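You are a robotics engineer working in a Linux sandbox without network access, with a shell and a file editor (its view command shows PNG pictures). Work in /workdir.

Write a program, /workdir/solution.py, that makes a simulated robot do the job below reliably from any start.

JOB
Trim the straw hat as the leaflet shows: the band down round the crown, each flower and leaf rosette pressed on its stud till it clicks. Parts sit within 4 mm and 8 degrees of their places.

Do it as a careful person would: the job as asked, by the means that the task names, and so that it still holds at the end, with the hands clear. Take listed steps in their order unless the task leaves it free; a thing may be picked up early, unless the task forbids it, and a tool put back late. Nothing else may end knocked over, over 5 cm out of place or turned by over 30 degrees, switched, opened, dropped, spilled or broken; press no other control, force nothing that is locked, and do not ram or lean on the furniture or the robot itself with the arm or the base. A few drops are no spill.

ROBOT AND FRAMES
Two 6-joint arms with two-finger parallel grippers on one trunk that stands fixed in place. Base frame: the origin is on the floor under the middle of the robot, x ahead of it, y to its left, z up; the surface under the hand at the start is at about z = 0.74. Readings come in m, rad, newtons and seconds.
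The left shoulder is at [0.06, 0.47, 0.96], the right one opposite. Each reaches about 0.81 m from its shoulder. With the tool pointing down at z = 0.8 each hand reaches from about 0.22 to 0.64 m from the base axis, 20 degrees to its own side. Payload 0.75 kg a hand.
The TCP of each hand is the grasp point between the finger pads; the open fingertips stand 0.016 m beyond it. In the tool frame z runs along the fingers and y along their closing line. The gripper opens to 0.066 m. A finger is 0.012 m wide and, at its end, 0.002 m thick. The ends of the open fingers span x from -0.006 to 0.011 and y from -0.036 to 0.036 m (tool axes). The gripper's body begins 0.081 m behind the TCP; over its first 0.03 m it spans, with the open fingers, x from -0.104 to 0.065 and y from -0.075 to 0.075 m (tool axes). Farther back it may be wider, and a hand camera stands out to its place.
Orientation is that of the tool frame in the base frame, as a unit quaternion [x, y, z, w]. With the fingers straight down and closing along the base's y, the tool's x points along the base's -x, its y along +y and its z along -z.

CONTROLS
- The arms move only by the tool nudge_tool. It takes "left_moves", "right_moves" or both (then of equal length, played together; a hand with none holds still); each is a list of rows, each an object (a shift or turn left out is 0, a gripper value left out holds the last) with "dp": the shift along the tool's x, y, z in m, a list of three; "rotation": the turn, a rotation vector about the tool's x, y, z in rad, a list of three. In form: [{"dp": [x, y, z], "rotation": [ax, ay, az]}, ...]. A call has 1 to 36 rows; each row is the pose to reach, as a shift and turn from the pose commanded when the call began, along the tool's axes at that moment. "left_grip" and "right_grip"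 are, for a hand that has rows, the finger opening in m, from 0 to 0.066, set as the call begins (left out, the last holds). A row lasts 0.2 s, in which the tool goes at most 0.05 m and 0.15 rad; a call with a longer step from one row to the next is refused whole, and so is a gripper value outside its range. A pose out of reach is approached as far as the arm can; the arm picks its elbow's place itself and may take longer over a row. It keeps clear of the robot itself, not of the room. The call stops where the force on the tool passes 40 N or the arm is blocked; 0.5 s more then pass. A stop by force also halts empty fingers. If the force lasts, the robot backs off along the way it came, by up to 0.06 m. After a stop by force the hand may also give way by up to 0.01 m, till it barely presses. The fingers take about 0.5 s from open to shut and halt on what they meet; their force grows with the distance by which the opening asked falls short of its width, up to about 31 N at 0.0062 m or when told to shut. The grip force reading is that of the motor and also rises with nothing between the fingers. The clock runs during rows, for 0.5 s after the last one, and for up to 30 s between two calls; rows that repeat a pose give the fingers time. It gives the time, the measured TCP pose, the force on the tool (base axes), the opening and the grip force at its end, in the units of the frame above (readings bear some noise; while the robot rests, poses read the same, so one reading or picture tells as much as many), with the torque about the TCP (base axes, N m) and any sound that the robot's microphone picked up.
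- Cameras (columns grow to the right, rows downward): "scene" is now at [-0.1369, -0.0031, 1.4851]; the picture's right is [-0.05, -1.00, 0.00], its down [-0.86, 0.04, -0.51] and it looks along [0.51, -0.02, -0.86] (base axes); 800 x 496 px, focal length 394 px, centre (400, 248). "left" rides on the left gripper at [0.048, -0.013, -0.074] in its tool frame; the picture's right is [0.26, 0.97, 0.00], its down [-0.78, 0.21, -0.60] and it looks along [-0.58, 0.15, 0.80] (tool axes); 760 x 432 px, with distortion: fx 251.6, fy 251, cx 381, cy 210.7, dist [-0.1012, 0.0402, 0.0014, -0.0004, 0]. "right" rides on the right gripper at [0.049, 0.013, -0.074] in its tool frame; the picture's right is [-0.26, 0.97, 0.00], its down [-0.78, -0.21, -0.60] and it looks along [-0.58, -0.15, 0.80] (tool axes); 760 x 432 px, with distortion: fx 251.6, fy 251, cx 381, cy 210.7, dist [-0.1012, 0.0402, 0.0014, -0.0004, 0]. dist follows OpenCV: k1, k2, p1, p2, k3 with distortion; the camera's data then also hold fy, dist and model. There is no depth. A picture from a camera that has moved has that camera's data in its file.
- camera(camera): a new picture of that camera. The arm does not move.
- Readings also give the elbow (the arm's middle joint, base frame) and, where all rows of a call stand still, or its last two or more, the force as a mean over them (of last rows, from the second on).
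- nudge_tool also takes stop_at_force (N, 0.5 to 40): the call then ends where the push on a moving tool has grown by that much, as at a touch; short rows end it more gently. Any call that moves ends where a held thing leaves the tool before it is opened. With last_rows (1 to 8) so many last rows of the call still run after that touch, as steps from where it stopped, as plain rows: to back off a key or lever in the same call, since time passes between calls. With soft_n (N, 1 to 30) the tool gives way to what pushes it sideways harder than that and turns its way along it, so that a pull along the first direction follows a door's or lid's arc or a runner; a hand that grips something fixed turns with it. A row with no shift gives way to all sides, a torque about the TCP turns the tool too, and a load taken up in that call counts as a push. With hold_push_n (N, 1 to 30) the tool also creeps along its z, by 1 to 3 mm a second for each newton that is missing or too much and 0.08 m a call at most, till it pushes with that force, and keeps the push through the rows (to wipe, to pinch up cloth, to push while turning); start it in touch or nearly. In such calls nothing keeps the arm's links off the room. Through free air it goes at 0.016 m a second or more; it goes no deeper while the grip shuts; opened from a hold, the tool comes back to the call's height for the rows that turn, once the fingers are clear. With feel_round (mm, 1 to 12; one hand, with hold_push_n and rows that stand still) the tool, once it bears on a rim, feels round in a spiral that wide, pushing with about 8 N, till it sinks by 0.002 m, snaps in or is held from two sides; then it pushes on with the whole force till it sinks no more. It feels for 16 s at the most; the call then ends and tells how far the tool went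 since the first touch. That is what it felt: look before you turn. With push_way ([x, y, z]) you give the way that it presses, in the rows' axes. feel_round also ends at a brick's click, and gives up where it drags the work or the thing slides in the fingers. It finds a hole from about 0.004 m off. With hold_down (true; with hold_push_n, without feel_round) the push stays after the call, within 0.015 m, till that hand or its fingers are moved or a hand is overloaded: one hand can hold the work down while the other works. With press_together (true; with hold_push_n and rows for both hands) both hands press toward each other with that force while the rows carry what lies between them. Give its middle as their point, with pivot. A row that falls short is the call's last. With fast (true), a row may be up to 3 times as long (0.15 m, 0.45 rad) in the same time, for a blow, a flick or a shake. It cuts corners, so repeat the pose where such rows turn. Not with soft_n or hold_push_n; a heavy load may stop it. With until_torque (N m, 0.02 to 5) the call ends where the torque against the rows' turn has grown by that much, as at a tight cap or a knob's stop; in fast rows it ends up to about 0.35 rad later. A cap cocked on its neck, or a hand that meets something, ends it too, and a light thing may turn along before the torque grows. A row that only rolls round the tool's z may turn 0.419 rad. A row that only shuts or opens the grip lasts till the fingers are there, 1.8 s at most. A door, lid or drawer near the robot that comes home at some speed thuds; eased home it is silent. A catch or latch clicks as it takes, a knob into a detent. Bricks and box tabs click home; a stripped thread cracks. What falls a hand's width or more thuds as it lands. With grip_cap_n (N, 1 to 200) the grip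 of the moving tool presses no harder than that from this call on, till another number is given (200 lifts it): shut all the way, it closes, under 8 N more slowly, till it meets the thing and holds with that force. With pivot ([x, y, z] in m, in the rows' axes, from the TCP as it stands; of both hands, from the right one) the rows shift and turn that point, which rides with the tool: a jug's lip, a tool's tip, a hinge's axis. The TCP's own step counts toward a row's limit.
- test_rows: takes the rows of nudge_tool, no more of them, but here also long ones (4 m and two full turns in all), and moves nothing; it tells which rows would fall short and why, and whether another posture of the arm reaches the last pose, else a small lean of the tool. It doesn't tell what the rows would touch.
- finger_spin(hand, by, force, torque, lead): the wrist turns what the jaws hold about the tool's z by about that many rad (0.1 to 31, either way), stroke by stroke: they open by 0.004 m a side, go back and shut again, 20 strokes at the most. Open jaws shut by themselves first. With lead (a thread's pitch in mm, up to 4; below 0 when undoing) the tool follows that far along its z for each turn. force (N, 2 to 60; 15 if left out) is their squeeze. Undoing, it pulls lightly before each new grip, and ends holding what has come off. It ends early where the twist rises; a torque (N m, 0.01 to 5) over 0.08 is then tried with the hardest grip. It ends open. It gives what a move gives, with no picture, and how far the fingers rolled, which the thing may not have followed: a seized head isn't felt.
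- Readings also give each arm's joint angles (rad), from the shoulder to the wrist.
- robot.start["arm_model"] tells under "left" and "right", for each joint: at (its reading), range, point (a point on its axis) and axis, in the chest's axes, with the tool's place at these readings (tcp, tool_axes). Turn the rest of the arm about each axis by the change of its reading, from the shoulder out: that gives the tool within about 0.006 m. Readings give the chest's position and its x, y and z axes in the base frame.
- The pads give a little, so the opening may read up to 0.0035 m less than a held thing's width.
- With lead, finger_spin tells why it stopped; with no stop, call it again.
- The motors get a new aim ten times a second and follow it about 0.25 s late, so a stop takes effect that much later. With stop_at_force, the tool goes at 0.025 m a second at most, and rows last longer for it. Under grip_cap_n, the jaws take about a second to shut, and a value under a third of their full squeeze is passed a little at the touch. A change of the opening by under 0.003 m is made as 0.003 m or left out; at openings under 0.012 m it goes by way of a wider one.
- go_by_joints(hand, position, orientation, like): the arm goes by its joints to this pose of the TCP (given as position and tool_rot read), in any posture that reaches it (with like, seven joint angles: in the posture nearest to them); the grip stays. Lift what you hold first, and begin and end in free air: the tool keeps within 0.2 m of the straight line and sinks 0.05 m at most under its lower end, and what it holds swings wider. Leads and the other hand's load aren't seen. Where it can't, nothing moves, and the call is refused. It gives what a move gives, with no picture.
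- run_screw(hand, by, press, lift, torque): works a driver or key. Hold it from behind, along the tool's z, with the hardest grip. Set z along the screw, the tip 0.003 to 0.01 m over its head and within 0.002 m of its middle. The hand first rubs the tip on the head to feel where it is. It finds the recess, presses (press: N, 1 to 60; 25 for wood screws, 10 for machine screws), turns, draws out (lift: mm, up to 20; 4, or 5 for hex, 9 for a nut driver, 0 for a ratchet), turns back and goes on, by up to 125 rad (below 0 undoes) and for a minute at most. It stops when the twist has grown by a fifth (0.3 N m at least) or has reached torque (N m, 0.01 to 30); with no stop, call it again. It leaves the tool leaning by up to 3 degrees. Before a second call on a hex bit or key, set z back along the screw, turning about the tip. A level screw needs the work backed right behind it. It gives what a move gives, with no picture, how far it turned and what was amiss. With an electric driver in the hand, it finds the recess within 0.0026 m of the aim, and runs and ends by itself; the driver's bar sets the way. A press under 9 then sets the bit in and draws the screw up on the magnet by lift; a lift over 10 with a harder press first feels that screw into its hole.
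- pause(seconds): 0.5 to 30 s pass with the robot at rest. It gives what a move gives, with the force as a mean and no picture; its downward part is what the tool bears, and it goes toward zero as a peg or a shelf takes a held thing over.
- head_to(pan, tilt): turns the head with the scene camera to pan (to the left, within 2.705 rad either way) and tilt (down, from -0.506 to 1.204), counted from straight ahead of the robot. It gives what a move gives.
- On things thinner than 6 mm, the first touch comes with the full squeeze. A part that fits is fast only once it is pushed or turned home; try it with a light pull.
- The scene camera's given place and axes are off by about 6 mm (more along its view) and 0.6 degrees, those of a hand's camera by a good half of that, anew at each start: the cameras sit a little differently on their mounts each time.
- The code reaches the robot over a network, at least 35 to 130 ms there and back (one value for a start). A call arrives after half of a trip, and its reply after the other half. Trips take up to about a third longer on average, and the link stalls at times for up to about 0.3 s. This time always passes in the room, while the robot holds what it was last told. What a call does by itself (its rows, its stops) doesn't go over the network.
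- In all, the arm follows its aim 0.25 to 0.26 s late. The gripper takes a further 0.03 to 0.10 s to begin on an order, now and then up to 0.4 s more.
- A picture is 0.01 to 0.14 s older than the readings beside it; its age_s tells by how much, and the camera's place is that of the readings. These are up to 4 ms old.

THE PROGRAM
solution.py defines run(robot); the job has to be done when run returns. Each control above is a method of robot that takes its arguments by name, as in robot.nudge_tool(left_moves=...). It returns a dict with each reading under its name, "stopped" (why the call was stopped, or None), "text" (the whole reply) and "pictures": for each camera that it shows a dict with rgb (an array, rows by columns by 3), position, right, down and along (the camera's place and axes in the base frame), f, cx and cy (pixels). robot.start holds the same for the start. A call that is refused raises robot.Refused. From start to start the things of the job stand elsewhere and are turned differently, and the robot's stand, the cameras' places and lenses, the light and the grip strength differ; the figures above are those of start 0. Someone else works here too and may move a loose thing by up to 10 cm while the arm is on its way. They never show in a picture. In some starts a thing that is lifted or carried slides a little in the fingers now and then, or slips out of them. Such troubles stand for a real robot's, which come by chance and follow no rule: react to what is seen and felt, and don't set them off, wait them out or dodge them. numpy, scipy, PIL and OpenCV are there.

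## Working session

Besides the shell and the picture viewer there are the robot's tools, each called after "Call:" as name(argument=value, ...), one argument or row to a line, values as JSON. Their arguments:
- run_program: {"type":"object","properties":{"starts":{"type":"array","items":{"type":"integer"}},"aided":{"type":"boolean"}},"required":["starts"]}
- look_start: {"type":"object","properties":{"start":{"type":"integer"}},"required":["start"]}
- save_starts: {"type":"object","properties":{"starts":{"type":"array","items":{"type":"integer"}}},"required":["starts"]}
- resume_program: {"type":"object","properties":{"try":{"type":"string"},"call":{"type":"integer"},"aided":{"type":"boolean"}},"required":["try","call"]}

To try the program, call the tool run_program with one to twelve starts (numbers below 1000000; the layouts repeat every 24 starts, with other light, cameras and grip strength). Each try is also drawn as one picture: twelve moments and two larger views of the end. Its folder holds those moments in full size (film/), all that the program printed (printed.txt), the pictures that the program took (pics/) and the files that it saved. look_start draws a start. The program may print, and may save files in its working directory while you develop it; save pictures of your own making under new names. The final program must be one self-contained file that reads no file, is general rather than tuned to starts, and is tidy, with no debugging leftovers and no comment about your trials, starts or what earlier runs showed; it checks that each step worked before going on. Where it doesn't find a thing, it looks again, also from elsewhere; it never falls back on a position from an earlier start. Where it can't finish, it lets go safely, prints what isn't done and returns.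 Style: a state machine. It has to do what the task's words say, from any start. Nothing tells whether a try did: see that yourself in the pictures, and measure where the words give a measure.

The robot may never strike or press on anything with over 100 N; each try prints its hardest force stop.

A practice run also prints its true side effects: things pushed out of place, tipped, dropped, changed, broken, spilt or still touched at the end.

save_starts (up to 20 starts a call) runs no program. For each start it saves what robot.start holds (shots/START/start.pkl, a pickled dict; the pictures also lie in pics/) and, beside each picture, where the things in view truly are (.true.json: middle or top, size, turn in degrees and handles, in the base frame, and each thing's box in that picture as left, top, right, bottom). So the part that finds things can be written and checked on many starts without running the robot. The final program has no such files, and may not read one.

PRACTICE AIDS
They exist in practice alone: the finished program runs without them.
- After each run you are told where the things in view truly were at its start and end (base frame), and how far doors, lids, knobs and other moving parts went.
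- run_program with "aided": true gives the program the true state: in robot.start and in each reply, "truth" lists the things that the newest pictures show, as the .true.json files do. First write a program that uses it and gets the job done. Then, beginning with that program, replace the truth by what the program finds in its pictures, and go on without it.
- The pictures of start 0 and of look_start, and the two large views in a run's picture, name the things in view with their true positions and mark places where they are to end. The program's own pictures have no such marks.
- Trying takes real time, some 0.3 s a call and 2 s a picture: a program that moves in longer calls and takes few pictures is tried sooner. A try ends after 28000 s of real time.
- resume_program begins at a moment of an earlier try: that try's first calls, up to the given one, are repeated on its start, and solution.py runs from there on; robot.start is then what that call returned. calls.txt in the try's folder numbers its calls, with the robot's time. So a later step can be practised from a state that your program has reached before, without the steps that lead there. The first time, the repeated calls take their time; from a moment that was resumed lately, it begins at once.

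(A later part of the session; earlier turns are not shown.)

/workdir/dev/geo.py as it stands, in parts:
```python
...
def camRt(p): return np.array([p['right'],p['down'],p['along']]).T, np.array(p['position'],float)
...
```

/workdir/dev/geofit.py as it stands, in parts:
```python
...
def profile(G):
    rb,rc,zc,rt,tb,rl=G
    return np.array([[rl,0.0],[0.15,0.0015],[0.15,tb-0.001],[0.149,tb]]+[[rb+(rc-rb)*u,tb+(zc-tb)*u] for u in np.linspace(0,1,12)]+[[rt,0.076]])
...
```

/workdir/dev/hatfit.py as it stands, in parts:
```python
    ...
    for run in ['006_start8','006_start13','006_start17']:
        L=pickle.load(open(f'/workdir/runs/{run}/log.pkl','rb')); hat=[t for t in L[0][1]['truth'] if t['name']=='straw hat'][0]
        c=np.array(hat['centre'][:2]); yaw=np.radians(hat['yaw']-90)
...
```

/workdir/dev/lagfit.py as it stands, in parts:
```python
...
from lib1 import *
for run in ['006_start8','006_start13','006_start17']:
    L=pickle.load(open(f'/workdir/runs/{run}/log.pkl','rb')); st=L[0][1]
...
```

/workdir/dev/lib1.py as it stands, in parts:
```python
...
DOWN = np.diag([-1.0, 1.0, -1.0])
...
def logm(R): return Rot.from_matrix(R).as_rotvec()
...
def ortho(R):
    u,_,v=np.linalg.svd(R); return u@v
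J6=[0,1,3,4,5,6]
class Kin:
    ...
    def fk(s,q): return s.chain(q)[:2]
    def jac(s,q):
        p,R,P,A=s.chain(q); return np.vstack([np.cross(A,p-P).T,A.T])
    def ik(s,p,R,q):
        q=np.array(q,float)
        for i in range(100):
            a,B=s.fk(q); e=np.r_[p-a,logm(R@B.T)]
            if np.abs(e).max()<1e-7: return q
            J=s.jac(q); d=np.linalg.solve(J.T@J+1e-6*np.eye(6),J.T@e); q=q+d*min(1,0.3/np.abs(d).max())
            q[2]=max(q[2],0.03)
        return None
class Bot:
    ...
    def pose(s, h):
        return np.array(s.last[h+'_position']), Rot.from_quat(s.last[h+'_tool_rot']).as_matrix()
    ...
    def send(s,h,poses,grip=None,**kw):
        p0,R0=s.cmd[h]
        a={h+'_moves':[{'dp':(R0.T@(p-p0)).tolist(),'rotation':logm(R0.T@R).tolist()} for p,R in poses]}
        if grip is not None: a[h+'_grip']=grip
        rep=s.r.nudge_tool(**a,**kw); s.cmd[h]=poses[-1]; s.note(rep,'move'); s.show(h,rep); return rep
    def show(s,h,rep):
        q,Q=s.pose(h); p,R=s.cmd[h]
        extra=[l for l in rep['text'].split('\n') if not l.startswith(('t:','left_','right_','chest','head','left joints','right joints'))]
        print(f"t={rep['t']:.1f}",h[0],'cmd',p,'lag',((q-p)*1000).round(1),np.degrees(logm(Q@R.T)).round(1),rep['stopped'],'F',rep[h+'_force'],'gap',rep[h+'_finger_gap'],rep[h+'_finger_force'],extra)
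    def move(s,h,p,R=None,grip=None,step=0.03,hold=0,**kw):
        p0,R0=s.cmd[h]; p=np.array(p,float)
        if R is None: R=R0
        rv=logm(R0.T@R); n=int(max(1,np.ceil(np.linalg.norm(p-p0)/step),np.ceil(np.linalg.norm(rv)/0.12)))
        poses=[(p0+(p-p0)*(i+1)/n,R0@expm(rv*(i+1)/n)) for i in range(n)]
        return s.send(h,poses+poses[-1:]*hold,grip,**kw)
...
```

```bash
cd /workdir; cat > /tmp/t.py <<'EOF'
import sys; sys.path.insert(0,'/workdir/dev')
from lib1 import *
from geo import camRt
for run in ['006_start8','006_start13']:
    L=pickle.load(open(f'/workdir/runs/{run}/log.pkl','rb')); st=L[0][1]
    for h in ('left','right'):
        K=Kin(st,h); D=[]
        for tag,r in L[1:]:
            if tag=='hat' and h in r['pictures']:
                s=r['state']; p=r['pictures'][h]; Rc,tc=camRt(p); Rc=ortho(Rc)
                q=np.array(s[h+'_joint angles'])[J6]; pf,Rf=K.fk(q); pr=np.array(s[h+'_position']); Rr=Rot.from_quat(s[h+'_tool_rot']).as_matrix()
                if not D: A=Rf.T@Rc; B=Rr.T@Rc; print({k:v for k,v in p.items() if k!='rgb'})
                D.append(np.r_[(pr-pf)*1000,np.degrees(logm(Rr@Rf.T)),Rf.T@(tc-pf)*1000,np.degrees(logm(Rf.T@Rc@A.T)),Rr.T@(tc-pr)*1000,np.degrees(logm(Rr.T@Rc@B.T))])
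        D=np.array(D); print(run,h); print(D.std(0).reshape(3,6).round(3)); print(D.mean(0)[:6])
print(L[0][1]['arm_model'])
print(L[5][1]['text'])
EOF
python3 /tmp/t.py
```

```text
{'position': array([ 0.2577, -0.1032,  0.889 ]), 'right': array([-0.6375,  0.7636, -0.1022]), 'down': array([0.5581, 0.5492, 0.622 ]), 'along': array([ 0.5311,  0.3395, -0.7764]), 'f': 251.6, 'cx': 381.0, 'cy': 210.7, 'fy': 251.0, 'dist': array([-0.1012,  0.0402,  0.0014, -0.0004,  0.    ]), 'model': 'radial', 'age_s': 0.102}
006_start8 left
[[0.356 0.27  0.349 0.059 0.062 0.077]
 [0.475 0.874 0.456 0.082 0.103 0.098]
 [0.417 0.758 0.407 0.087 0.087 0.108]]
[-0.0028  0.2197 -0.1422  0.0323  0.0293  0.0095]
{'position': array([0.2609, 0.0437, 0.9488]), 'right': array([ 0.4596,  0.8875, -0.0323]), 'down': array([ 0.729 , -0.3563,  0.5845]), 'along': array([ 0.5072, -0.2922, -0.8108]), 'f': 251.6, 'cx': 381.0, 'cy': 210.7, 'fy': 251.0, 'dist': array([-0.1012,  0.0402,  0.0014, -0.0004,  0.    ]), 'model': 'radial', 'age_s': 0.088}
006_start8 right
[[0.281 0.201 0.309 0.063 0.051 0.049]
 [0.36  0.342 0.321 0.088 0.105 0.094]
 [0.369 0.358 0.256 0.095 0.106 0.084]]
[-0.1114  0.0923 -0.067  -0.0153  0.0271  0.0084]
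{'position': array([ 0.2604, -0.0989,  0.9181]), 'right': array([-0.6806,  0.7242, -0.1108]), 'down': array([0.5614, 0.6127, 0.5563]), 'along': array([ 0.4708,  0.3165, -0.8236]), 'f': 251.6, 'cx': 381.0, 'cy': 210.7, 'fy': 251.0, 'dist': array([-0.1012,  0.0402,  0.0014, -0.0004,  0.    ]), 'model': 'radial', 'age_s': 0.041}
006_start13 left
[[0.25  0.27  0.32  0.057 0.064 0.061]
 [0.571 0.545 0.362 0.054 0.069 0.068]
 [0.625 0.439 0.259 0.058 0.066 0.054]]
[ 0.0593  0.2564  0.1935 -0.0118 -0.027  -0.0012]
{'position': array([0.2623, 0.0336, 0.947 ]), 'right': array([ 0.462 ,  0.8863, -0.0303]), 'down': array([ 0.7294, -0.3603,  0.5815]), 'along': array([ 0.5045, -0.2908, -0.813 ]), 'f': 251.6, 'cx': 381.0, 'cy': 210.7, 'fy': 251.0, 'dist': array([-0.1012,  0.0402,  0.0014, -0.0004,  0.    ]), 'model': 'radial', 'age_s': 0.039}
006_start13 right
[[0.298 0.25  0.388 0.052 0.068 0.053]
 [0.41  0.29  0.361 0.071 0.088 0.09 ]
 [0.332 0.195 0.231 0.065 0.065 0.085]]
[ 0.0637  0.1647  0.1186 -0.0052 -0.0109 -0.0135]
{'left': {'at': [1.10898, 0.62797, 0.0, 0.69516, 0.00209, 1.83696, 1.10322], 'range': [[-3.05433, 3.05433], [-1.81514, 1.22173], [0.0, 0.0], [0.03491, 3.10669], [-3.05433, 3.05433], [-1.8326, 2.19911], [-3.05433, 3.05433]], 'point': [[0.06, 0.47, -0.0481], [0.06, 0.47, 0.0], [0.06, 0.47, 0.0], [0.16, 0.2691, 0.2078], [0.2464, 0.0955, 0.2568], [0.2896, 0.0087, 0.2813], [0.2885, 0.0103, 0.1766]], 'axis': [[0.0, 0.0, -1.0], [0.8952, 0.4456, 0.0], [0.0, 0.0, 0.0], [0.8952, 0.4456, 0.0], [-0.432, 0.8679, -0.2452], [0.8955, 0.4451, -0.002], [0.01, -0.0157, 0.9998]], 'slides': [False, False, False, False, False, False, False], 'tcp': [0.2877, 0.0118, 0.0816], 'tool_axes': [[-0.9999, 0.0053, 0.0093], [0.0055, 0.9999, 0.0157], [-0.0092, 0.0157, -0.9998]]}, 'right': {'at':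 [0.48398, -0.1782, 0.0, 1.75737, -0.00035, 1.57656, 0.48189], 'range': [[-3.05433, 3.05433], [-1.81514, 1.22173], [0.0, 0.0], [0.03491, 3.10669], [-3.05433, 3.05433], [-1.8326, 2.19911], [-3.05433, 3.05433]], 'point': [[0.06, -0.47, -0.048], [0.06, -0.47, 0.0], [0.06, -0.47, 0.0], [0.0648, -0.4675, 0.3058], [0.2418, -0.3744, 0.3041], [0.3303, -0.3279, 0.3033], [0.329, -0.3286, 0.1986]], 'axis': [[0.0, 0.0, 1.0], [-0.4653, 0.8851, 0.0], [0.0, 0.0, 0.0], [-0.4653, 0.8851, 0.0], [0.8851, 0.4653, -0.0083], [-0.4653, 0.8851, -0.0003], [-0.0123, -0.0068, -0.9999]], 'slides': [False, False, False, False, False, False, False], 'tcp': [0.3279, -0.3292, 0.1036], 'tool_axes': [[-0.9999, -0.0014, 0.0115], [-0.0015, 1.0, -0.0068], [-0.0115, -0.0068, -0.9999]]}}
taken
```

```bash
cd /workdir; mkdir -p dev/src; cat > dev/src/a_geometry.py <<'EOF'
import cv2
import numpy as np
from scipy.ndimage import gaussian_filter1d, map_coordinates
from scipy.optimize import least_squares
from scipy.spatial.transform import Rotation

# Sizes in metres; heights count from the table top unless they name it.
TABLE = 0.74
BRIM_RADIUS, BRIM_HEIGHT = 0.150, 0.004
CROWN_RADIUS, CROWN_HEIGHT = 0.085, 0.076
HAT_PROFILE = np.array(
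    [[0.148, 0.0], [0.150, 0.002], [0.148, 0.004]]
    + [[0.085 - 0.002 * u, 0.004 + 0.068 * u] for u in np.linspace(0, 1, 8)]
    + [[0.078, 0.076]])
STUD_CIRCLE, STUD_STEP = 0.120, np.pi / 6
STUD_DISC_RADIUS, STUD_DISC_HEIGHT = 0.007, 0.0044

UP = np.array([0.0, 0.0, 1.0])
FINGERS_DOWN = np.diag([-1.0, 1.0, -1.0])


def expm(vector):
    return Rotation.from_rotvec(vector).as_matrix()


def logm(matrix):
    return Rotation.from_matrix(matrix).as_rotvec()


def orthonormal(matrix):
    u, _, v = np.linalg.svd(matrix)
    return u @ v


def unit(vectors):
    return vectors / (np.linalg.norm(vectors, axis=-1, keepdims=True) + 1e-12)


def wrap(angle):
    return (angle + np.pi) % (2 * np.pi) - np.pi


def heading(angle):
    return np.array([np.cos(angle), np.sin(angle), 0.0])


def bearing(vector):
    return np.arctan2(vector[1], vector[0])


def above(point, height):
    return np.array([point[0], point[1], TABLE + height])


def tool_axes(yaw, lean=0.0):
    """The tool whose camera faces along yaw, its fingers leaning that way from straight down."""
    return expm(yaw * UP) @ expm([0.0, -lean, 0.0]) @ FINGERS_DOWN


def sample(image, pixels):
    return map_coordinates(image, [pixels[..., 1], pixels[..., 0]], order=1, mode="nearest")


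def stud_point(hat, index, height=STUD_DISC_HEIGHT):
    """A stud of the hat at (x, y, direction of the middle stud); index runs from -4 to 4."""
    return above(hat, height) + STUD_CIRCLE * heading(hat[2] + index * STUD_STEP)


class View:
    """A picture with its camera's axes (as columns) and place."""

    def __init__(self, picture, axes=None, place=None):
        self.picture = picture
        self.rgb = picture["rgb"]
        if axes is None:
            axes = orthonormal(np.array([picture["right"], picture["down"], picture["along"]]).T)
            place = np.array(picture["position"], float)
        self.axes, self.place = axes, place
        self.focal = np.array([picture["f"], picture.get("fy", picture["f"])])
        self.centre = np.array([picture["cx"], picture["cy"]])
        self.distortion = np.array(picture.get("dist", np.zeros(5)), float)

    def shifted(self, change):
        """The same picture with the camera moved by change[:3] and turned by change[3:]."""
        return View(self.picture, expm(change[3:]) @ self.axes, self.place + change[:3])

    def project(self, points):
        local = (np.asarray(points) - self.place) @ self.axes
        depth = np.maximum(local[..., 2], 1e-3)
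        x, y = local[..., 0] / depth, local[..., 1] / depth
        k1, k2, p1, p2, k3 = self.distortion
        r2 = np.minimum(x * x + y * y, 6.0)
        gain = 1 + r2 * (k1 + r2 * (k2 + r2 * k3))
        x, y = (x * gain + 2 * p1 * x * y + p2 * (r2 + 2 * x * x),
                y * gain + p1 * (r2 + 2 * y * y) + 2 * p2 * x * y)
        return np.stack([x, y], -1) * self.focal + self.centre

    def contains(self, pixels, margin=6):
        size = np.array(self.rgb.shape[1::-1])
        return np.all((pixels > margin) & (pixels < size - 1 - margin), axis=-1)

    def local_rays(self, pixels):
        if len(pixels) == 0:
            return np.zeros((0, 3))
        normal = (np.asarray(pixels, float) - self.centre) / self.focal
        normal = cv2.undistortPointsIter(normal.reshape(-1, 1, 2), np.eye(3), self.distortion,
                                         None, None, (3, 30, 1e-9)).reshape(-1, 2)
        return unit(np.c_[normal, np.ones(len(normal))])

    def on_level(self, pixels, height):
        """Where the rays of these pixels meet the level at this height."""
        rays = self.local_rays(pixels) @ self.axes.T
        reach = (TABLE + height - self.place[2]) / np.minimum(rays[:, 2], -1e-3)
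        return self.place + rays * reach[:, None]

    def plan(self, middle, half, step, image=None):
        """The level square round a point as a picture: columns along x, rows along y."""
        count = int(round(half / step))
        x, y = np.meshgrid(*[np.arange(-count, count + 1) * step] * 2)
        pixels = self.project(middle + np.dstack([x, y, np.zeros_like(x)])).astype(np.float32)
        image = self.rgb if image is None else image
        return cv2.remap(image.astype(np.float32), pixels[..., 0], pixels[..., 1], cv2.INTER_LINEAR)
EOF
cat > dev/src/b_vision.py <<'EOF'


# ---------------------------------------------------------------- the hand camera on its mount

def finger_edges(gap):
    """The finger edges that the hand camera sees: (start, end, side), in the tool frame."""
    edges = []
    for side in (-1, 1):
        def corner(x, y, z):
            return np.array([x / 1000, side * (gap / 2 + y / 1000), z / 1000])
        edges += [(corner(-15.56, 3.75, -24.74), corner(-1.27, -0.17, 15.26), side),
                  (corner(-1.27, -0.17, 15.26), corner(8.42, -0.17, 15.26), side),
                  (corner(8.42, 2.12, 15.26), corner(11.78, 8.59, -0.74), side)]
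    return edges


def edge_offsets(profiles, offsets, span):
    """The sub-pixel place and the height of the steepest rise along each profile."""
    rise = profiles[:, span:] - profiles[:, :-span]
    weight = np.clip(rise - 0.6 * rise.max(1, keepdims=True), 0, None)
    middles = (offsets[span:] + offsets[:-span]) / 2
    return (weight * middles).sum(1) / (weight.sum(1) + 1e-9), rise.max(1)


def fit_camera_mount(view, gap):
    """Corrects a view in the tool frame by its empty fingers. Gives (view, share of edge found)."""
    edges = finger_edges(gap)
    points, normals, owner = [], [], []
    for index, (start, end, side) in enumerate(edges):
        shares = np.linspace(0.2, 0.8, 10) if index % 3 == 1 else np.linspace(0.08, 0.92, 24)
        line = start + (end - start) * shares[:, None]
        way = unit(view.project(line + 0.01 * (end - start)) - view.project(line))
        points.append(line)
        normals.append(side * np.c_[way[:, 1], -way[:, 0]])
        owner += [index] * len(line)
    points, normals, owner = np.vstack(points), np.vstack(normals), np.array(owner)
    grey = cv2.GaussianBlur(view.rgb.astype(np.float32).mean(2), (0, 0), 0.6)

    steps = np.arange(-0.0135, 0.0136, 0.0015)
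    shifts = np.stack(np.meshgrid(steps, steps, steps), -1).reshape(-1, 3)
    pixels = view.project(points[None, ::2] - shifts[:, None])
    level = np.log(grey + 20)
    contrast = sample(level, pixels + 4 * normals[::2]) - sample(level, pixels - 4 * normals[::2])
    change = np.r_[shifts[np.clip(contrast, -0.5, 0.5).mean(1).argmax()], np.zeros(3)]

    def misfit(change, rays, lines):
        moved = view.shifted(change)
        planes = unit(np.array([np.cross(a - moved.place, b - moved.place) for a, b, _ in edges]))
        return np.r_[np.sum((rays @ moved.axes.T) * planes[lines], 1) * view.focal[0],
                     change / np.repeat([0.016, 0.013], 3)]

    for width in (7, 4, 3):
        pixels = view.shifted(change).project(points)
        offsets = np.arange(-width, width + 0.01, 0.25)
        profiles = sample(grey, pixels[:, None] + normals[:, None] * offsets[:, None])
        found, rise = edge_offsets(profiles, offsets, 8)
        good = rise > 12
        rays = view.local_rays((pixels + normals * found[:, None])[good])
        fit = least_squares(misfit, change, args=(rays, owner[good]), loss="cauchy", f_scale=0.5,
                            x_scale="jac")
        change = fit.x
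    return view.shifted(change), np.sum(np.abs(fit.fun[:-6]) < 0.6) / len(points)


# ---------------------------------------------------------------- the hat

def straw_outline(view, hat):
    """Rays (camera frame) along the hat's outline where the bare table lies behind it."""
    image = cv2.GaussianBlur(view.rgb.astype(np.float32), (0, 0), 0.6)
    yellow = np.log((image[..., 1] + 8) / (image[..., 2] + 8))
    light = image.mean(2)
    plain = (light > 65) & (yellow < 0.25)
    if plain.sum() < 500:
        return np.zeros((0, 3))
    table = np.median(yellow[plain])
    mask = cv2.morphologyEx(((yellow > table + 0.25) & (light > 33)).astype(np.uint8),
                            cv2.MORPH_OPEN, np.ones((3, 3)))
    tint = image[..., 1] - image[..., 2] * np.exp(table)
    offsets = np.arange(-5, 5.01, 0.25)
    outline = [np.zeros((0, 2))]
    for contour in cv2.findContours(mask, cv2.RETR_EXTERNAL, cv2.CHAIN_APPROX_NONE)[0]:
        area = cv2.contourArea(contour, True)
        if abs(area) < 3000:
            continue
        line = gaussian_filter1d(contour[:, 0].astype(float), 3, axis=0, mode="wrap")
        way = unit(np.roll(line, -1, 0) - np.roll(line, 1, 0))
        outward = np.sign(area) * np.c_[way[:, 1], -way[:, 0]]
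        across = line[:, None] + outward[:, None] * offsets[:, None]
        profiles = sample(tint, across)
        found, _ = edge_offsets(-profiles, offsets, 4)
        good = ((sample(light, across[:, -1]) > 55) & (np.abs(profiles[:, -1]) < 8)
                & (np.abs(found) < 3) & view.contains(line))
        outline.append((line + outward * found[:, None])[good][::3])
    rays = view.local_rays(np.vstack(outline))
    return rays[np.abs(outline_misfit(view, rays, hat, metric=True)) < 0.13]


def outline_misfit(view, rays, hat, metric=False):
    """How far outside the hat's surface each ray passes, in pixels or in metres."""
    rays = rays @ view.axes.T
    reach = (TABLE + HAT_PROFILE[:, 1] - view.place[2]) / np.minimum(rays[:, 2:], -1e-3)
    spots = view.place[:2] + rays[:, None, :2] * reach[..., None] - hat[:2]
    outside = np.linalg.norm(spots, axis=2) - HAT_PROFILE[:, 0]
    row, nearest = np.arange(len(rays)), outside.argmin(1)
    if metric:
        return outside[row, nearest]
    radial = unit(spots[row, nearest])
    normal = unit(np.cross(np.c_[-radial[:, 1], radial[:, 0], np.zeros(len(rays))], rays))
    slant = np.abs(np.sum(normal[:, :2] * radial, 1))
    return outside[row, nearest] * slant / reach[row, nearest] * view.focal[0]


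def find_stud(view, guess, search):
    """Looks for the rim of a stud's disc near a point. Gives its middle, or None."""
    step = 0.0004
    patch = view.plan(guess, search + 0.011, step)
    level = np.log(cv2.GaussianBlur(patch, (0, 0), 1.0) + 8)
    colour = np.dstack([level[..., 1] - level[..., 2], level[..., 0] - level[..., 1], level[..., 1]])
    usable = (patch[..., 0] > 50) & (colour[..., 0] > 0.5 * np.median(colour[..., 0]) - 0.5)
    usable = cv2.erode(usable.astype(np.uint8), np.ones((7, 7))) > 0
    if usable.mean() < 0.3:
        return None
    grain = np.vstack([(colour[5:] - colour[:-5])[usable[5:] & usable[:-5]],
                       (colour[:, 5:] - colour[:, :-5])[usable[:, 5:] & usable[:, :-5]]])
    typical = grain
    for _ in range(4):
        whiten = np.linalg.cholesky(np.linalg.inv(typical.T @ typical / len(typical) + 2e-5 * np.eye(3)))
        typical = grain[np.sum((grain @ whiten) ** 2, 1) < 9]
    colour, usable = (colour @ whiten).astype(np.float32), usable.astype(np.float32)

    count = int(round(search / step))
    corner = patch.shape[0] // 2 - count

    def displaced(image, offset):
        warp = np.c_[np.eye(2), corner + offset / step]
        return cv2.warpAffine(image, warp, (2 * count + 1,) * 2,
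                              flags=cv2.INTER_LINEAR | cv2.WARP_INVERSE_MAP)

    sight = guess - view.place
    pin_hides_rim = np.linalg.norm(sight[:2]) > -0.4 * sight[2]
    scores = []
    for angle in np.arange(32) * np.pi / 16:
        way = heading(angle)[:2]
        if pin_hides_rim and way @ unit(sight[:2]) > 0.85:
            continue
        jump = (displaced(colour, way * (STUD_DISC_RADIUS + 0.0007))
                - displaced(colour, way * (STUD_DISC_RADIUS - 0.0007)))
        scores.append(displaced(usable, way * STUD_DISC_RADIUS) * np.log1p(np.sum(jump ** 2, 2) / 3))
    score = cv2.GaussianBlur(np.mean(scores, 0), (0, 0), 0.7)
    row, column = np.unravel_index(score.argmax(), score.shape)
    if min(row, column) == 0 or max(row, column) == 2 * count or score.max() - np.median(score) < 1.15:
        return None
    peak = [index + 0.5 * (a - c) / (a - 2 * b + c) - count
            for index, (a, b, c) in ((column, score[row, column - 1:column + 2]),
                                     (row, score[row - 1:row + 2, column]))]
    return guess + step * np.r_[peak, 0.0]


def crown_hides(view, hat, point):
    top = (TABLE + CROWN_HEIGHT - point[2]) / (view.place[2] - point[2])
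    sight = point + (view.place - point) * np.linspace(0, min(top, 1.0), 20)[:, None]
    return np.linalg.norm(sight[:, :2] - hat[:2], axis=1).min() < CROWN_RADIUS + 0.012


def fit_hat(view, hat, free_studs, doubt, search):
    """Places a hand camera against the hat by its outline and its free studs.

    doubt is the expected error of the view's place and turn. Gives the corrected view, the
    information matrix that the picture holds on it, and the studs seen; None without a good fit.
    """
    rays = straw_outline(view, hat)
    if len(rays) < 40:
        return None
    seen = {}

    def misfit(change):
        moved = view.shifted(change)
        studs = [2 * (moved.project(stud_point(hat, index)) - pixel) for index, pixel in seen.items()]
        return np.concatenate([outline_misfit(moved, rays, hat)] + studs
                              + [0.3 * change / np.repeat(doubt, 3)])

    def solve(change, scales):
        for scale in scales:
            fit = least_squares(misfit, change, loss="cauchy", f_scale=scale, x_scale="jac", max_nfev=25)
            change = fit.x
        return fit

    fit = solve(np.zeros(6), (8, 2, 0.5))
    rays = rays[np.abs(fit.fun[:len(rays)]) < 1.0]
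    if len(rays) < 40:
        return None
    moved = view.shifted(fit.x)
    turns = {}
    for index in free_studs:
        guess = stud_point(hat, index)
        if (np.linalg.norm(guess - moved.place) < 0.25 and moved.contains(moved.project(guess), 15)
                and not crown_hides(moved, hat, guess)):
            stud = find_stud(moved, guess, search)
            if stud is not None and abs(np.linalg.norm(stud[:2] - hat[:2]) - STUD_CIRCLE) < 0.003:
                seen[index] = moved.project(stud)
                turns[index] = wrap(bearing(guess[:2] - hat[:2]) - bearing(stud[:2] - hat[:2]))
    change = fit.x
    if seen:
        turn = sorted(turns.values())[len(turns) // 2]
        seen = {index: pixel for index, pixel in seen.items() if abs(turns[index] - turn) < 0.02}
        spin, middle = expm(turn * UP), above(hat, 0.0)
        change = np.r_[middle + spin @ (moved.place - middle) - view.place, logm(spin @ expm(change[3:]))]
    fit = solve(change, (2, 0.7))
    slope = fit.jac[:-6]
    return view.shifted(fit.x), slope.T @ slope / 0.3 ** 2, sorted(seen)
EOF
cat > dev/src/c_arm.py <<'EOF'


# ---------------------------------------------------------------- the arms

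JOINTS = [0, 1, 3, 4, 5, 6]
# Expected errors of an arm's model: joint zeros, place of its base, shift and turn of its tool.
MODEL_DOUBT = np.r_[np.radians([1.5, 1.5, 1.5, 3, 3, 4]), [0.003] * 3, [0.001] * 3, [0.005] * 3]


class Chain:
    """An arm's kinematics as its readings tell them."""

    def __init__(self, start, hand):
        model, chest = start["arm_model"][hand], np.array(start["chest position"])
        self.rest = np.array(model["at"])[JOINTS]
        self.limits = np.array(model["range"])[JOINTS]
        self.points = np.array(model["point"])[JOINTS] + chest
        self.ways = unit(np.array(model["axis"])[JOINTS])
        self.tcp = np.array(model["tcp"]) + chest
        self.axes = orthonormal(np.array(model["tool_axes"]).T)
        self.shoulder = self.points[1]

    def forward(self, angles):
        """The tool's place, axes and Jacobian."""
        turn, shift, points, ways = np.eye(3), np.zeros(3), [], []
        for point, way, step in zip(self.points, self.ways,
                                    expm(self.ways * (angles - self.rest)[:, None])):
            points.append(turn @ point + shift)
            ways.append(turn @ way)
            shift = shift + turn @ (point - step @ point)
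            turn = turn @ step
        place, ways = turn @ self.tcp + shift, np.array(ways)
        return place, turn @ self.axes, np.vstack([np.cross(ways, place - np.array(points)).T, ways.T])

    def inverse(self, place, axes, angles):
        """The joint angles for a pose, near the given ones; None where it is out of reach."""
        angles = np.array(angles, float)
        for _ in range(40):
            at, turned, jacobian = self.forward(angles)
            error = np.r_[place - at, logm(axes @ turned.T)]
            if np.abs(error).max() < 1e-6:
                return angles
            step = np.linalg.solve(jacobian.T @ jacobian + 1e-6 * np.eye(6), jacobian.T @ error)
            angles += step * min(1.0, 0.4 / np.abs(step).max())
            angles[2] = max(angles[2], 0.03)
        return None

    def corrected(self, angles, errors):
        """The tool's true pose at these readings, and how it changes with the model's errors."""
        place, axes, jacobian = self.forward(angles + errors[:6])
        slope = np.zeros((6, 15))
        slope[:, :6], slope[:3, 6:9], slope[:3, 9:12], slope[3:, 12:] = jacobian, np.eye(3), axes, axes
        return place + errors[6:9] + axes @ errors[9:12], axes @ expm(errors[12:]), slope
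EOF
cat > /tmp/t.py <<'EOF'
import sys,pickle,time; sys.path.insert(0,'/workdir/dev')
exec(''.join(open(f'/workdir/dev/src/{f}.py').read() for f in ('a_geometry','b_vision','c_arm')))
np.set_printoptions(precision=2,suppress=True,linewidth=200)
for run in ['006_start8','006_start13','006_start17']:
    L=pickle.load(open(f'/workdir/runs/{run}/log.pkl','rb')); hat=[t for t in L[0][1]['truth'] if t['name']=='straw hat'][0]
    hat=np.r_[hat['centre'][:2],np.radians(hat['yaw']-90)]; n=0
    for tag,r in L:
        if tag=='fing':
            h=list(r['pictures'])[0]; st=r['state']; v=View(r['pictures'][h]); Q=Rotation.from_quat(st[h+'_tool_rot']).as_matrix(); q=np.array(st[h+'_position'])
            g=View(v.picture,Q.T@v.axes,Q.T@(v.place-q)); t0=time.time(); m,share=fit_camera_mount(g,st[h+'_finger_gap']); print(h,(m.place-g.place)*1000,share,time.time()-t0)
        if tag=='hat':
            n+=1
            if n%6: continue
            v=View(r['pictures'][h]); Q=v.axes@g.axes.T; q=v.place-Q@g.place; v=View(v.picture,Q@m.axes,q+Q@m.place)
            t0=time.time(); f=fit_hat(v,hat,range(-4,5),(0.03,0.1),0.014)
            if f is None: print('none'); continue
            C=np.linalg.inv(f[1]+np.eye(6)); print((f[0].place-v.place)*1000,np.degrees(logm(f[0].axes@v.axes.T)),f[2],np.sqrt(np.diag(C))*np.repeat([1000,57],3),round(time.time()-t0,2))
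EOF
python3 /tmp/t.py
```

```text
right [-1.87 -0.04  3.06] 0.9827586206896551 0.0982973575592041
[-5.76 12.41 -2.55] [ 0.   -3.51 -3.89] [-1, 0, 1] [0.19 0.22 0.2  0.06 0.07 0.05] 0.12
[-8.23 14.9   0.91] [ 1.99 -1.37 -2.56] [-1, 0, 1, 2, 3] [0.15 0.14 0.16 0.04 0.05 0.04] 0.13
[-7.27 13.2  -0.08] [ 1.55 -2.11 -2.64] [0, 1, 2, 3, 4] [0.16 0.15 0.16 0.04 0.05 0.04] 0.13
[-7.25 10.49 -0.69] [-0.29 -2.02 -3.05] [1, 2, 3, 4] [0.29 0.17 0.2  0.05 0.04 0.08] 0.12
[-8.79  8.2  -0.05] [-0.82 -1.84 -3.6 ] [2, 3, 4] [0.21 0.15 0.16 0.05 0.06 0.04] 0.1
left [-3.02 -2.21 -1.12] 0.853448275862069 0.09079360961914062
[5.25 9.62 0.25] [ 2.32  1.77 -3.6 ] [0, 1, 2] [0.18 0.18 0.16 0.05 0.06 0.04] 0.11
[ 8.67 10.    2.62] [ 2.27  2.22 -3.58] [-2, -1, 0] [0.37 0.29 0.31 0.07 0.11 0.06] 0.12
[9.82 9.42 0.81] [ 3.23  1.71 -2.8 ] [-3, -2, -1, 0, 1] [0.13 0.22 0.17 0.05 0.05 0.05] 0.13
[11.36  7.58  2.61] [ 2.65  2.41 -3.1 ] [-3, -2] [0.2  0.19 0.37 0.07 0.06 0.06] 0.09
[11.67  5.12  3.03] [ 1.81  3.04 -3.26] [-4, -3, -2] [0.21 0.1  0.29 0.06 0.04 0.05] 0.09
[10.4   1.81 -1.29] [ 0.57  2.25 -4.54] [-4, -3, -2] [0.19 0.22 0.23 0.06 0.05 0.04] 0.09
right [4.07 0.53 0.08] 0.9568965517241379 0.10412120819091797
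[ 3.08 -0.3   0.29] [-1.45  0.35 -1.06] [-1, 0, 1] [0.24 0.22 0.22 0.06 0.08 0.05] 0.12
[ 3.03 -0.14  0.09] [-0.96  0.48 -1.14] [-1, 0, 1, 2, 3] [0.11 0.14 0.13 0.04 0.04 0.03] 0.12
[ 2.21 -0.3  -0.05] [-0.88  0.47 -1.16] [0, 1, 2, 3] [0.14 0.14 0.16 0.05 0.04 0.04] 0.13
[0.98 0.05 0.33] [-0.95  1.14 -0.64] [1, 2, 3, 4] [0.24 0.16 0.21 0.05 0.04 0.06] 0.11
[ 0.49 -0.11 -0.34] [-1.01  1.54 -0.89] [2, 3, 4] [0.2  0.15 0.19 0.05 0.05 0.04] 0.1
left [-1.27 -1.1   2.65] 0.9568965517241379 0.08112311363220215
[3.44 4.98 3.08] [-1.03  3.62  1.23] [-1, 0, 1] [0.27 0.32 0.24 0.08 0.08 0.06] 0.12
[2.4  4.21 1.76] [-0.68  3.38  2.27] [-3, -2, -1, 0, 1] [0.17 0.2  0.17 0.05 0.06 0.04] 0.13
[2.63 3.16 3.6 ] [-1.19  3.44  2.21] [-3, -2, -1, 0] [0.17 0.18 0.17 0.04 0.05 0.04] 0.12
[2.94 3.58 1.25] [-1.42  2.59  2.73] [-4, -3, -2, -1] [0.2  0.11 0.17 0.04 0.04 0.04] 0.12
[2.73 4.46 1.39] [-1.89  2.44  2.31] [-4, -3, -2] [0.21 0.13 0.2  0.05 0.04 0.05] 0.11
[ 2.69  6.08 -1.08] [-2.57  2.26  1.08] [-4] [0.31 0.23 0.47 0.07 0.06 0.08] 0.07
right [0.76 2.63 5.16] 0.9827586206896551 0.07474493980407715
[-5.17  4.05 -3.2 ] [ 0.07 -1.9   1.43] [-1, 0] [0.13 0.22 0.24 0.06 0.06 0.05] 0.1
[-3.81  3.42 -4.31] [-0.11 -2.14  1.56] [1, 2] [0.19 0.26 0.26 0.05 0.07 0.06] 0.1
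[-0.85  3.76 -1.91] [-0.22 -1.98  1.73] [1, 2] [0.26 0.21 0.4  0.07 0.06 0.07] 0.09
[-1.98  3.02 -1.94] [-1.11 -1.93  1.16] [2, 3, 4] [0.3  0.09 0.18 0.04 0.04 0.07] 0.12
[-2.47  3.6  -1.32] [-1.32 -1.8   0.87] [2, 3, 4] [0.17 0.07 0.16 0.04 0.04 0.04] 0.11
left [ 1.78 -4.27 -5.15] 0.9655172413793104 0.08568024635314941
[-3.68 -4.17 -2.58] [ 0.14 -1.98 -0.36] [-1, 0, 1, 2] [0.11 0.18 0.18 0.04 0.05 0.04] 0.19
[-3.68 -3.46 -3.09] [ 0.63 -1.72 -0.14] [-1, 0] [0.21 0.28 0.34 0.07 0.08 0.06] 0.1
[-3.31 -2.8  -2.21] [ 0.63 -1.73 -0.49] [-2, -1] [0.15 0.22 0.32 0.05 0.06 0.06] 0.09
[-3.81 -2.21 -1.33] [ 0.66 -1.1  -0.87] [-3, -2, -1, 0] [0.14 0.11 0.14 0.04 0.03 0.04] 0.11
[-2.56 -1.13 -0.78] [ 1.2  -1.14 -0.22] [-4, -3, -2] [0.17 0.09 0.16 0.04 0.04 0.04] 0.11
```

```bash
cd /workdir; cat > dev/e4.py <<'EOF'
def run(robot):
    b = Bot(robot); b.show=lambda *a: None; out=[]
    b.move('left',[0.35,0.45,1.0],DOWN); b.move('right',[0.35,-0.45,1.0],DOWN)
    h='right'; K=b.kin[h]
    for p in ([0.3,-0.1,0.90],[0.3,-0.45,0.88]):
        b.move(h,p,DOWN,hold=2); q0=K.ik(*b.cmd[h],b.q(h))
        seq=np.r_[np.arange(0,2.01,0.2),np.arange(1.8,-1.01,-0.2),np.arange(-0.8,1.01,0.2),1,1,0,0,-1,-1,0,0,1,1]
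        rows=[]
        for d in seq:
            qc=q0+np.radians(d)*np.array([1,1,1,1,1,1]); r=b.send(h,[K.fk(qc)]*1)
            q=K.ik(*b.pose(h),qc)
            rows.append(np.r_[d,np.degrees(q-qc),np.degrees(b.q(h)-qc),r[h+'_force']])
        out.append(np.array(rows))
    pickle.dump(out,open('out.pkl','wb'))
EOF
cat dev/lib1.py dev/e4.py > solution.py
```

```text
(no output)
```

Call:
run_program(
  starts=[8],
)

```text
start 8: the program ran to its end; ended at 90 s after 96 calls; force stops 0; side effects: none; picture: runs/007_start8/film.png
truly, at the start (base frame, m): straw hat middle [0.415, -0.028, 0.778], turned -94.0 degrees; blue hat band middle [0.332, 0.304, 0.756], turned -74.0 degrees; leaf rosette middle [0.297, -0.388, 0.752], turned -118.0 degrees; blue anemone middle [0.388, -0.429, 0.751], turned -165.0 degrees; pink hat rose middle [0.49, 0.271, 0.756], turned -113.0 degrees; white blossom middle [0.607, -0.301, 0.751], turned -121.0 degrees; red hat rose middle [0.314, -0.249, 0.758], turned 70.0 degrees; white blossom middle [0.468, -0.274, 0.751], turned -28.0 degrees; pink hat rose middle [0.374, -0.327, 0.756], turned 38.0 degrees; blue anemone middle [0.648, 0.23, 0.751], turned -128.0 degrees; leaf rosette middle [0.5, -0.376, 0.752], turned 106.0 degrees
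truly, at the end (base frame, m): straw hat middle [0.415, -0.028, 0.778], turned -94.0 degrees; blue hat band middle [0.332, 0.304, 0.756], turned -74.0 degrees; leaf rosette middle [0.297, -0.388, 0.752], turned -118.0 degrees; blue anemone middle [0.388, -0.429, 0.751], turned -165.0 degrees; pink hat rose middle [0.49, 0.271, 0.756], turned -113.0 degrees; white blossom middle [0.607, -0.301, 0.751], turned -121.0 degrees; red hat rose middle [0.314, -0.249, 0.758], turned 70.0 degrees; white blossom middle [0.468, -0.274, 0.751], turned -28.0 degrees; pink hat rose middle [0.374, -0.327, 0.756], turned 38.0 degrees; blue anemone middle [0.648, 0.23, 0.751], turned -128.0 degrees; leaf rosette middle [0.5, -0.376, 0.752], turned 106.0 degrees
```

```bash
cd /workdir; python3 -c "
import pickle,glob,numpy as np
np.set_printoptions(precision=2,suppress=True,linewidth=200)
for o in pickle.load(open(sorted(glob.glob('runs/*/out.pkl'))[-1],'rb')): print(o[:,[0,7,8,9,10,11,12,1,2,3,4,5,6,13,14,15]])"
```

```text
[[ 0.    0.09 -0.25  0.83 -0.61 -0.35  0.22  0.1  -0.24  0.76 -0.65 -0.22  0.24 -2.6  -3.1  -0.6 ]
 [ 0.2  -0.11 -0.05  0.46 -0.76 -0.21  0.02 -0.09 -0.01  0.39 -0.7  -0.06  0.11 -2.1  -3.2   0.4 ]
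 [ 0.4  -0.25 -0.14  0.26 -0.73 -0.24 -0.07 -0.26 -0.2   0.27 -0.69 -0.22 -0.14 -0.6  -1.8   0.1 ]
 [ 0.6  -0.05 -0.17  0.06 -0.93 -0.21  0.02 -0.05 -0.16  0.18 -0.94 -0.25  0.09 -0.8  -1.2   0.7 ]
 [ 0.8  -0.25  0.03 -0.14 -0.84 -0.    0.22 -0.17  0.1  -0.16 -0.83  0.08  0.19 -0.4  -1.3  -0.2 ]
 [ 1.   -0.05  0.06 -0.34 -0.93  0.2   0.36  0.01  0.12 -0.38 -0.96  0.25  0.34 -0.6  -1.3   0.7 ]
 [ 1.2  -0.02 -0.14 -0.37 -1.07 -0.    0.45  0.03 -0.05 -0.43 -1.    0.09  0.41  0.6   0.4   0.7 ]
 [ 1.4  -0.11 -0.28 -0.22 -0.87 -0.15  0.25 -0.12 -0.26 -0.22 -0.9  -0.08  0.25 -0.7  -0.5   0.7 ]
 [ 1.6  -0.31 -0.14 -0.02 -0.72 -0.35  0.05 -0.36 -0.16 -0.1  -0.66 -0.24 -0.05 -0.5   0.5   1.4 ]
 [ 1.8  -0.1  -0.28 -0.05 -0.92 -0.43  0.25 -0.09 -0.23 -0.03 -0.97 -0.4   0.26  0.6  -0.1   0.9 ]
 [ 2.   -0.13 -0.08 -0.14 -0.84 -0.23  0.22 -0.16 -0.1  -0.06 -0.77 -0.36  0.14  0.    0.4   0.9 ]
 [ 1.8   0.18  0.24  0.06 -0.75  0.08  0.54  0.23  0.26  0.06 -0.74  0.06  0.6  -1.4  -1.5  -0.9 ]
 [ 1.6   0.27  0.44  0.26 -0.72  0.28  0.51  0.22  0.48  0.14 -0.68  0.29  0.53  0.   -0.7  -0.2 ]
 [ 1.4   0.07  0.64  0.46 -0.47  0.2   0.42  0.06  0.65  0.41 -0.42  0.11  0.46 -0.3  -1.2  -1.2 ]
 [ 1.2   0.09  0.84  0.38 -0.55  0.17  0.56  0.1   0.88  0.29 -0.64  0.11  0.56 -0.1  -0.5  -0.7 ]
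 [ 1.    0.18  1.04  0.35 -0.64  0.08  0.36  0.13  0.99  0.45 -0.66  0.07  0.33 -0.8  -0.9  -1.6 ]
 [ 0.8   0.15  1.24  0.38 -0.44  0.28  0.56  0.17  1.19  0.43 -0.44  0.24  0.48 -0.7   0.2  -1.7 ]
 [ 0.6  -0.05  1.32  0.46 -0.53  0.08  0.42  0.02  1.37  0.37 -0.49  0.18  0.43  1.3   0.7  -2.  ]
 [ 0.4   0.15  1.52  0.15 -0.73  0.4   0.33  0.22  1.46  0.19 -0.73  0.21  0.47  0.6  -0.4  -2.5 ]
 [ 0.2   0.18  1.44  0.23 -0.64  0.19  0.42  0.17  1.48  0.21 -0.7   0.13  0.49  0.5   2.3  -1.  ]
 [ 0.    0.09  1.23  0.37 -0.61  0.05  0.45  0.13  1.18  0.43 -0.7   0.02  0.52  1.5   1.5  -0.6 ]
 [-0.2   0.18  1.43  0.23 -0.76  0.36  0.53  0.18  1.41  0.27 -0.82  0.36  0.48  0.   -0.2  -1.3 ]
 [-0.4   0.15  1.46  0.37 -0.62  0.39  0.45  0.19  1.47  0.43 -0.73  0.27  0.53 -0.1   1.1  -1.5 ]
 [-0.6   0.06  1.55  0.23 -0.53  0.48  0.53  0.15  1.51  0.22 -0.57  0.45  0.62  1.3   2.6  -1.6 ]
 [-0.8   0.15  1.23  0.43 -0.33  0.05  0.22  0.24  1.28  0.41 -0.41  0.11  0.26  0.2   1.4  -1.5 ]
 [-1.    0.17  1.43  0.34 -0.42  0.25  0.36  0.23  1.46  0.28 -0.56  0.31  0.5   0.1   0.6  -1.5 ]
 [-0.8  -0.03  1.23  0.09 -0.73 -0.12  0.16 -0.01  1.21  0.11 -0.72 -0.12  0.26  0.9   0.5  -1.5 ]
 [-0.6  -0.11  1.03 -0.11 -0.93 -0.15  0.02 -0.12  1.   -0.12 -0.89 -0.12  0.01  1.9   2.2   0.5 ]
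 [-0.4  -0.14  0.72 -0.26 -1.02 -0.24  0.04 -0.09  0.77 -0.24 -1.06 -0.21  0.02  1.8   2.    0.  ]
 [-0.2  -0.11  0.52 -0.46 -0.82  0.08  0.36 -0.15  0.65 -0.55 -0.87  0.13  0.38 -0.6   0.2  -0.4 ]
 [-0.   -0.25  0.32 -0.54 -0.84 -0.12  0.22 -0.18  0.37 -0.47 -0.87 -0.15  0.27  0.4   0.1   0.9 ]
 [ 0.2  -0.05  0.12 -0.46 -0.93 -0.15  0.36 -0.12  0.17 -0.43 -0.89 -0.2   0.27  0.4  -0.1   0.  ]
 [ 0.4  -0.25  0.03 -0.43 -0.84 -0.01  0.16 -0.24  0.1  -0.57 -0.94  0.05  0.2   0.6  -0.3   1.9 ]
 [ 0.6  -0.34 -0.05 -0.46 -0.76 -0.15  0.02 -0.3   0.03 -0.53 -0.85 -0.08  0.03 -0.1   0.6   1.3 ]
 [ 0.8  -0.25  0.03 -0.25 -0.96  0.05  0.05 -0.23  0.11 -0.3  -0.84  0.21 -0.1  -0.4  -1.9   1.5 ]
 [ 1.   -0.11 -0.05 -0.05 -1.04 -0.2   0.13 -0.08 -0.1  -0.06 -1.05 -0.17  0.17  0.9   0.6   1.1 ]
 [ 1.   -0.11 -0.05 -0.05 -0.87 -0.2   0.13 -0.11 -0.14  0.02 -0.88 -0.25  0.19  0.9   1.1   0.3 ]
 [ 1.   -0.11 -0.05 -0.05 -0.87 -0.2   0.13 -0.09 -0.13  0.05 -0.88 -0.28  0.2   0.    0.2   0.7 ]
 [ 0.    0.09  0.95  0.55 -0.61  0.16  0.62  0.09  1.    0.53 -0.59  0.17  0.67 -0.7  -0.3  -1.9 ]
 [ 0.    0.09  0.95  0.55 -0.61  0.05  0.62  0.02  1.    0.45 -0.52  0.15  0.58  0.4   0.    0.  ]
 [-1.    0.29  1.32  0.63 -0.42  0.36  0.64  0.24  1.42  0.55 -0.39  0.46  0.55  0.8   0.4  -1.2 ]
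 [-1.    0.29  1.32  0.57 -0.42  0.36  0.64  0.26  1.31  0.6  -0.42  0.36  0.6   0.5  -0.4  -2.2 ]
 [ 0.   -0.02  0.32 -0.37 -0.84 -0.24  0.05 -0.08  0.33 -0.43 -0.87 -0.14  0.04  0.5   1.    0.4 ]
 [ 0.   -0.02  0.32 -0.14 -0.84 -0.24  0.05 -0.04  0.25 -0.09 -0.83 -0.25  0.06  0.1   1.6   1.1 ]
 [ 1.   -0.34  0.12 -0.86 -1.04  0.08 -0.15 -0.33  0.21 -0.84 -1.03  0.05 -0.09  0.3  -0.3   0.4 ]
 [ 1.   -0.34  0.12 -0.74 -1.04  0.08 -0.15 -0.32  0.19 -0.73 -1.03 -0.04 -0.08 -0.2  -0.1   0.1 ]]
[[ 0.    0.15  0.56 -0.42 -0.17 -0.05 -0.14  0.05  0.53 -0.37 -0.13 -0.03 -0.21  2.8   0.    0.9 ]
 [ 0.2  -0.05  0.3  -0.4   0.08 -0.3  -0.23 -0.09  0.3  -0.45  0.12 -0.25 -0.29  0.8   0.3  -0.3 ]
 [ 0.4   0.03  0.1  -0.48 -0.23 -0.5  -0.2  -0.03  0.16 -0.61 -0.07 -0.43 -0.24  1.4   0.1  -0.8 ]
 [ 0.6  -0.17 -0.1  -0.62  0.2  -0.24 -0.34 -0.15 -0.07 -0.68  0.09 -0.18 -0.35  1.3   0.    0.1 ]
 [ 0.8  -0.08 -0.3  -0.48 -0.   -0.1  -0.31 -0.06 -0.32 -0.52 -0.04 -0.12 -0.31  1.3  -0.3   0.2 ]
 [ 1.    0.01 -0.44 -0.39 -0.32 -0.13  0.29 -0.08 -0.51 -0.37 -0.17 -0.23  0.09  0.2  -1.    0.4 ]
 [ 1.2  -0.19 -0.41 -0.54  0.11 -0.1  -0.14 -0.13 -0.41 -0.56  0.   -0.19 -0.08  0.9  -0.3   1.2 ]
 [ 1.4  -0.11 -0.44 -0.51 -0.09 -0.24 -0.05 -0.04 -0.39 -0.54 -0.23 -0.14  0.03  0.2  -0.6   1.5 ]
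 [ 1.6   0.04 -0.41 -0.54 -0.29 -0.33  0.09  0.16 -0.35 -0.49 -0.47 -0.37  0.25  0.7  -0.6   1.6 ]
 [ 1.8   0.01 -0.32 -0.51 -0.08 -0.3   0.18  0.   -0.4  -0.45 -0.12 -0.32  0.21  0.2  -0.6   0.4 ]
 [ 2.    0.04 -0.29 -0.53 -0.28 -0.44  0.15 -0.07 -0.27 -0.49 -0.2  -0.32  0.17  0.3   0.1   0.8 ]
 [ 1.8   0.24 -0.09 -0.22 -0.08 -0.24  0.35  0.17 -0.15 -0.19 -0.01 -0.26  0.42  1.2   0.7   0.8 ]
 [ 1.6   0.32  0.11 -0.02  0.12 -0.04  0.15  0.44  0.08 -0.02  0.02 -0.04  0.21 -0.6   0.3   0.2 ]
 [ 1.4   0.24  0.31  0.07  0.2   0.16  0.17  0.29  0.3   0.1   0.19  0.22  0.2  -0.5   0.7  -1.5 ]
 [ 1.2  -0.19  0.51 -0.02  0.29  0.19 -0.03 -0.09  0.51  0.02  0.26  0.13  0.02 -0.1   0.5  -1.8 ]
 [ 1.   -0.17  0.59  0.06  0.37  0.16 -0.4  -0.1   0.65  0.04  0.38  0.24 -0.4   0.3  -0.4  -1.7 ]
 [ 0.8  -0.2   0.56  0.21  0.51 -0.04 -0.43 -0.16  0.59  0.16  0.46 -0.02 -0.38  0.5   0.2  -1.2 ]
 [ 0.6   0.    0.59  0.01  0.08  0.16 -0.23 -0.04  0.6  -0.04  0.13  0.13 -0.28  1.1   0.   -2.1 ]
 [ 0.4   0.15  0.39  0.21  0.28  0.07 -0.03  0.19  0.46  0.1   0.27  0.16  0.    0.6   0.4  -0.3 ]
 [ 0.2   0.35  0.59  0.18  0.37  0.16  0.17  0.32  0.61  0.22  0.43  0.14  0.15 -1.3   0.3  -0.6 ]
 [ 0.    0.15  0.5   0.21  0.57  0.3  -0.32  0.11  0.47  0.19  0.69  0.34 -0.54 -0.6   1.   -1.6 ]
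 [-0.2   0.35  0.47  0.29  0.08  0.1   0.06  0.33  0.53  0.27  0.09  0.15  0.06 -0.5   1.   -1.7 ]
 [-0.4   0.2   0.56  0.09  0.28  0.3   0.08  0.28  0.57  0.15  0.23  0.26  0.16 -0.5   0.5  -1.2 ]
 [-0.6   0.12  0.36  0.18  0.48  0.27  0.05  0.13  0.36  0.15  0.5   0.26  0.08  1.4  -0.1  -1.3 ]
 [-0.8   0.32  0.39  0.09  0.22  0.35  0.25  0.38  0.45  0.05  0.06  0.34  0.49 -0.2  -0.7  -1.  ]
 [-1.    0.23  0.42  0.12  0.42  0.5   0.28  0.25  0.45  0.05  0.38  0.47  0.28  1.    0.2  -1.6 ]
 [-0.8   0.2   0.1  -0.08  0.22  0.18  0.37  0.24  0.11 -0.15  0.15  0.18  0.3   0.8  -0.5  -1.2 ]
 [-0.6   0.34 -0.1  -0.4  -0.09  0.1   0.46  0.44 -0.05 -0.36 -0.2   0.08  0.59  0.6  -0.4   0.1 ]
 [-0.4   0.14 -0.3  -0.48  0.23 -0.1   0.08  0.22 -0.3  -0.59  0.18 -0.08  0.24  0.3   0.2  -0.3 ]
 [-0.2  -0.06 -0.33 -0.63  0.03 -0.13 -0.12  0.   -0.3  -0.62  0.04 -0.08 -0.01  1.2  -0.8   1.1 ]
 [-0.    0.32 -0.53 -0.48 -0.17 -0.22  0.2   0.31 -0.45 -0.59 -0.14 -0.21  0.17  0.3   0.7   1.1 ]
 [ 0.2   0.12 -0.33 -0.51  0.08 -0.13  0.06  0.05 -0.34 -0.54  0.2  -0.09 -0.08  1.5  -0.5   1.8 ]
 [ 0.4   0.03 -0.3  -0.48 -0.12 -0.1  -0.14 -0.06 -0.27 -0.51 -0.08 -0.21 -0.14  0.1  -0.1   0.6 ]
 [ 0.6   0.12 -0.44 -0.28 -0.32 -0.3   0.    0.17 -0.35 -0.41 -0.36 -0.25  0.02  1.    0.1   0.9 ]
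 [ 0.8   0.03 -0.3  -0.42 -0.12 -0.22 -0.2   0.14 -0.42 -0.39 -0.19 -0.25 -0.01  0.4   0.6   1.1 ]
 [ 1.    0.12 -0.32 -0.51 -0.32 -0.3   0.35 -0.01 -0.3  -0.61 -0.16 -0.2   0.16  0.7  -0.5   0.5 ]
 [ 1.    0.12 -0.32 -0.51 -0.32 -0.3   0.35 -0.01 -0.32 -0.57 -0.16 -0.22  0.16  0.2  -0.8   0.9 ]
 [ 1.    0.12 -0.32 -0.51 -0.32 -0.24  0.35 -0.   -0.34 -0.52 -0.16 -0.25  0.17 -0.2   0.2   1.6 ]
 [ 0.    0.43  0.5   0.09 -0.    0.18  0.37  0.47  0.52  0.18 -0.05  0.11  0.5  -0.2   0.9  -1.2 ]
 [ 0.    0.15  0.5  -0.02 -0.    0.18  0.2   0.19  0.49  0.01 -0.07  0.19  0.24 -0.6  -0.4  -2.2 ]
 [-1.    0.23  0.42  0.29  0.31  0.27  0.28  0.17  0.34  0.33  0.38  0.3   0.21 -0.3  -0.4  -2.2 ]
 [-1.    0.23  0.42  0.12  0.31  0.27  0.28  0.23  0.4   0.11  0.37  0.35  0.27 -0.1   1.1  -2.  ]
 [ 0.   -0.2  -0.58 -0.6  -0.17 -0.05 -0.03 -0.11 -0.61 -0.62 -0.28 -0.01  0.06  0.6  -0.5  -0.1 ]
 [ 0.   -0.2  -0.58 -0.48 -0.17 -0.05 -0.03 -0.11 -0.59 -0.6  -0.26  0.06  0.05  0.6  -0.6   1.3 ]
 [ 1.    0.12 -0.5  -0.68 -0.32 -0.01  0.17  0.21 -0.54 -0.73 -0.32  0.06  0.25  0.3   0.1   0.4 ]
 [ 1.    0.12 -0.5  -0.51 -0.32 -0.01  0.29  0.21 -0.57 -0.5  -0.3  -0.02  0.23  0.4  -0.4   1.  ]]
```

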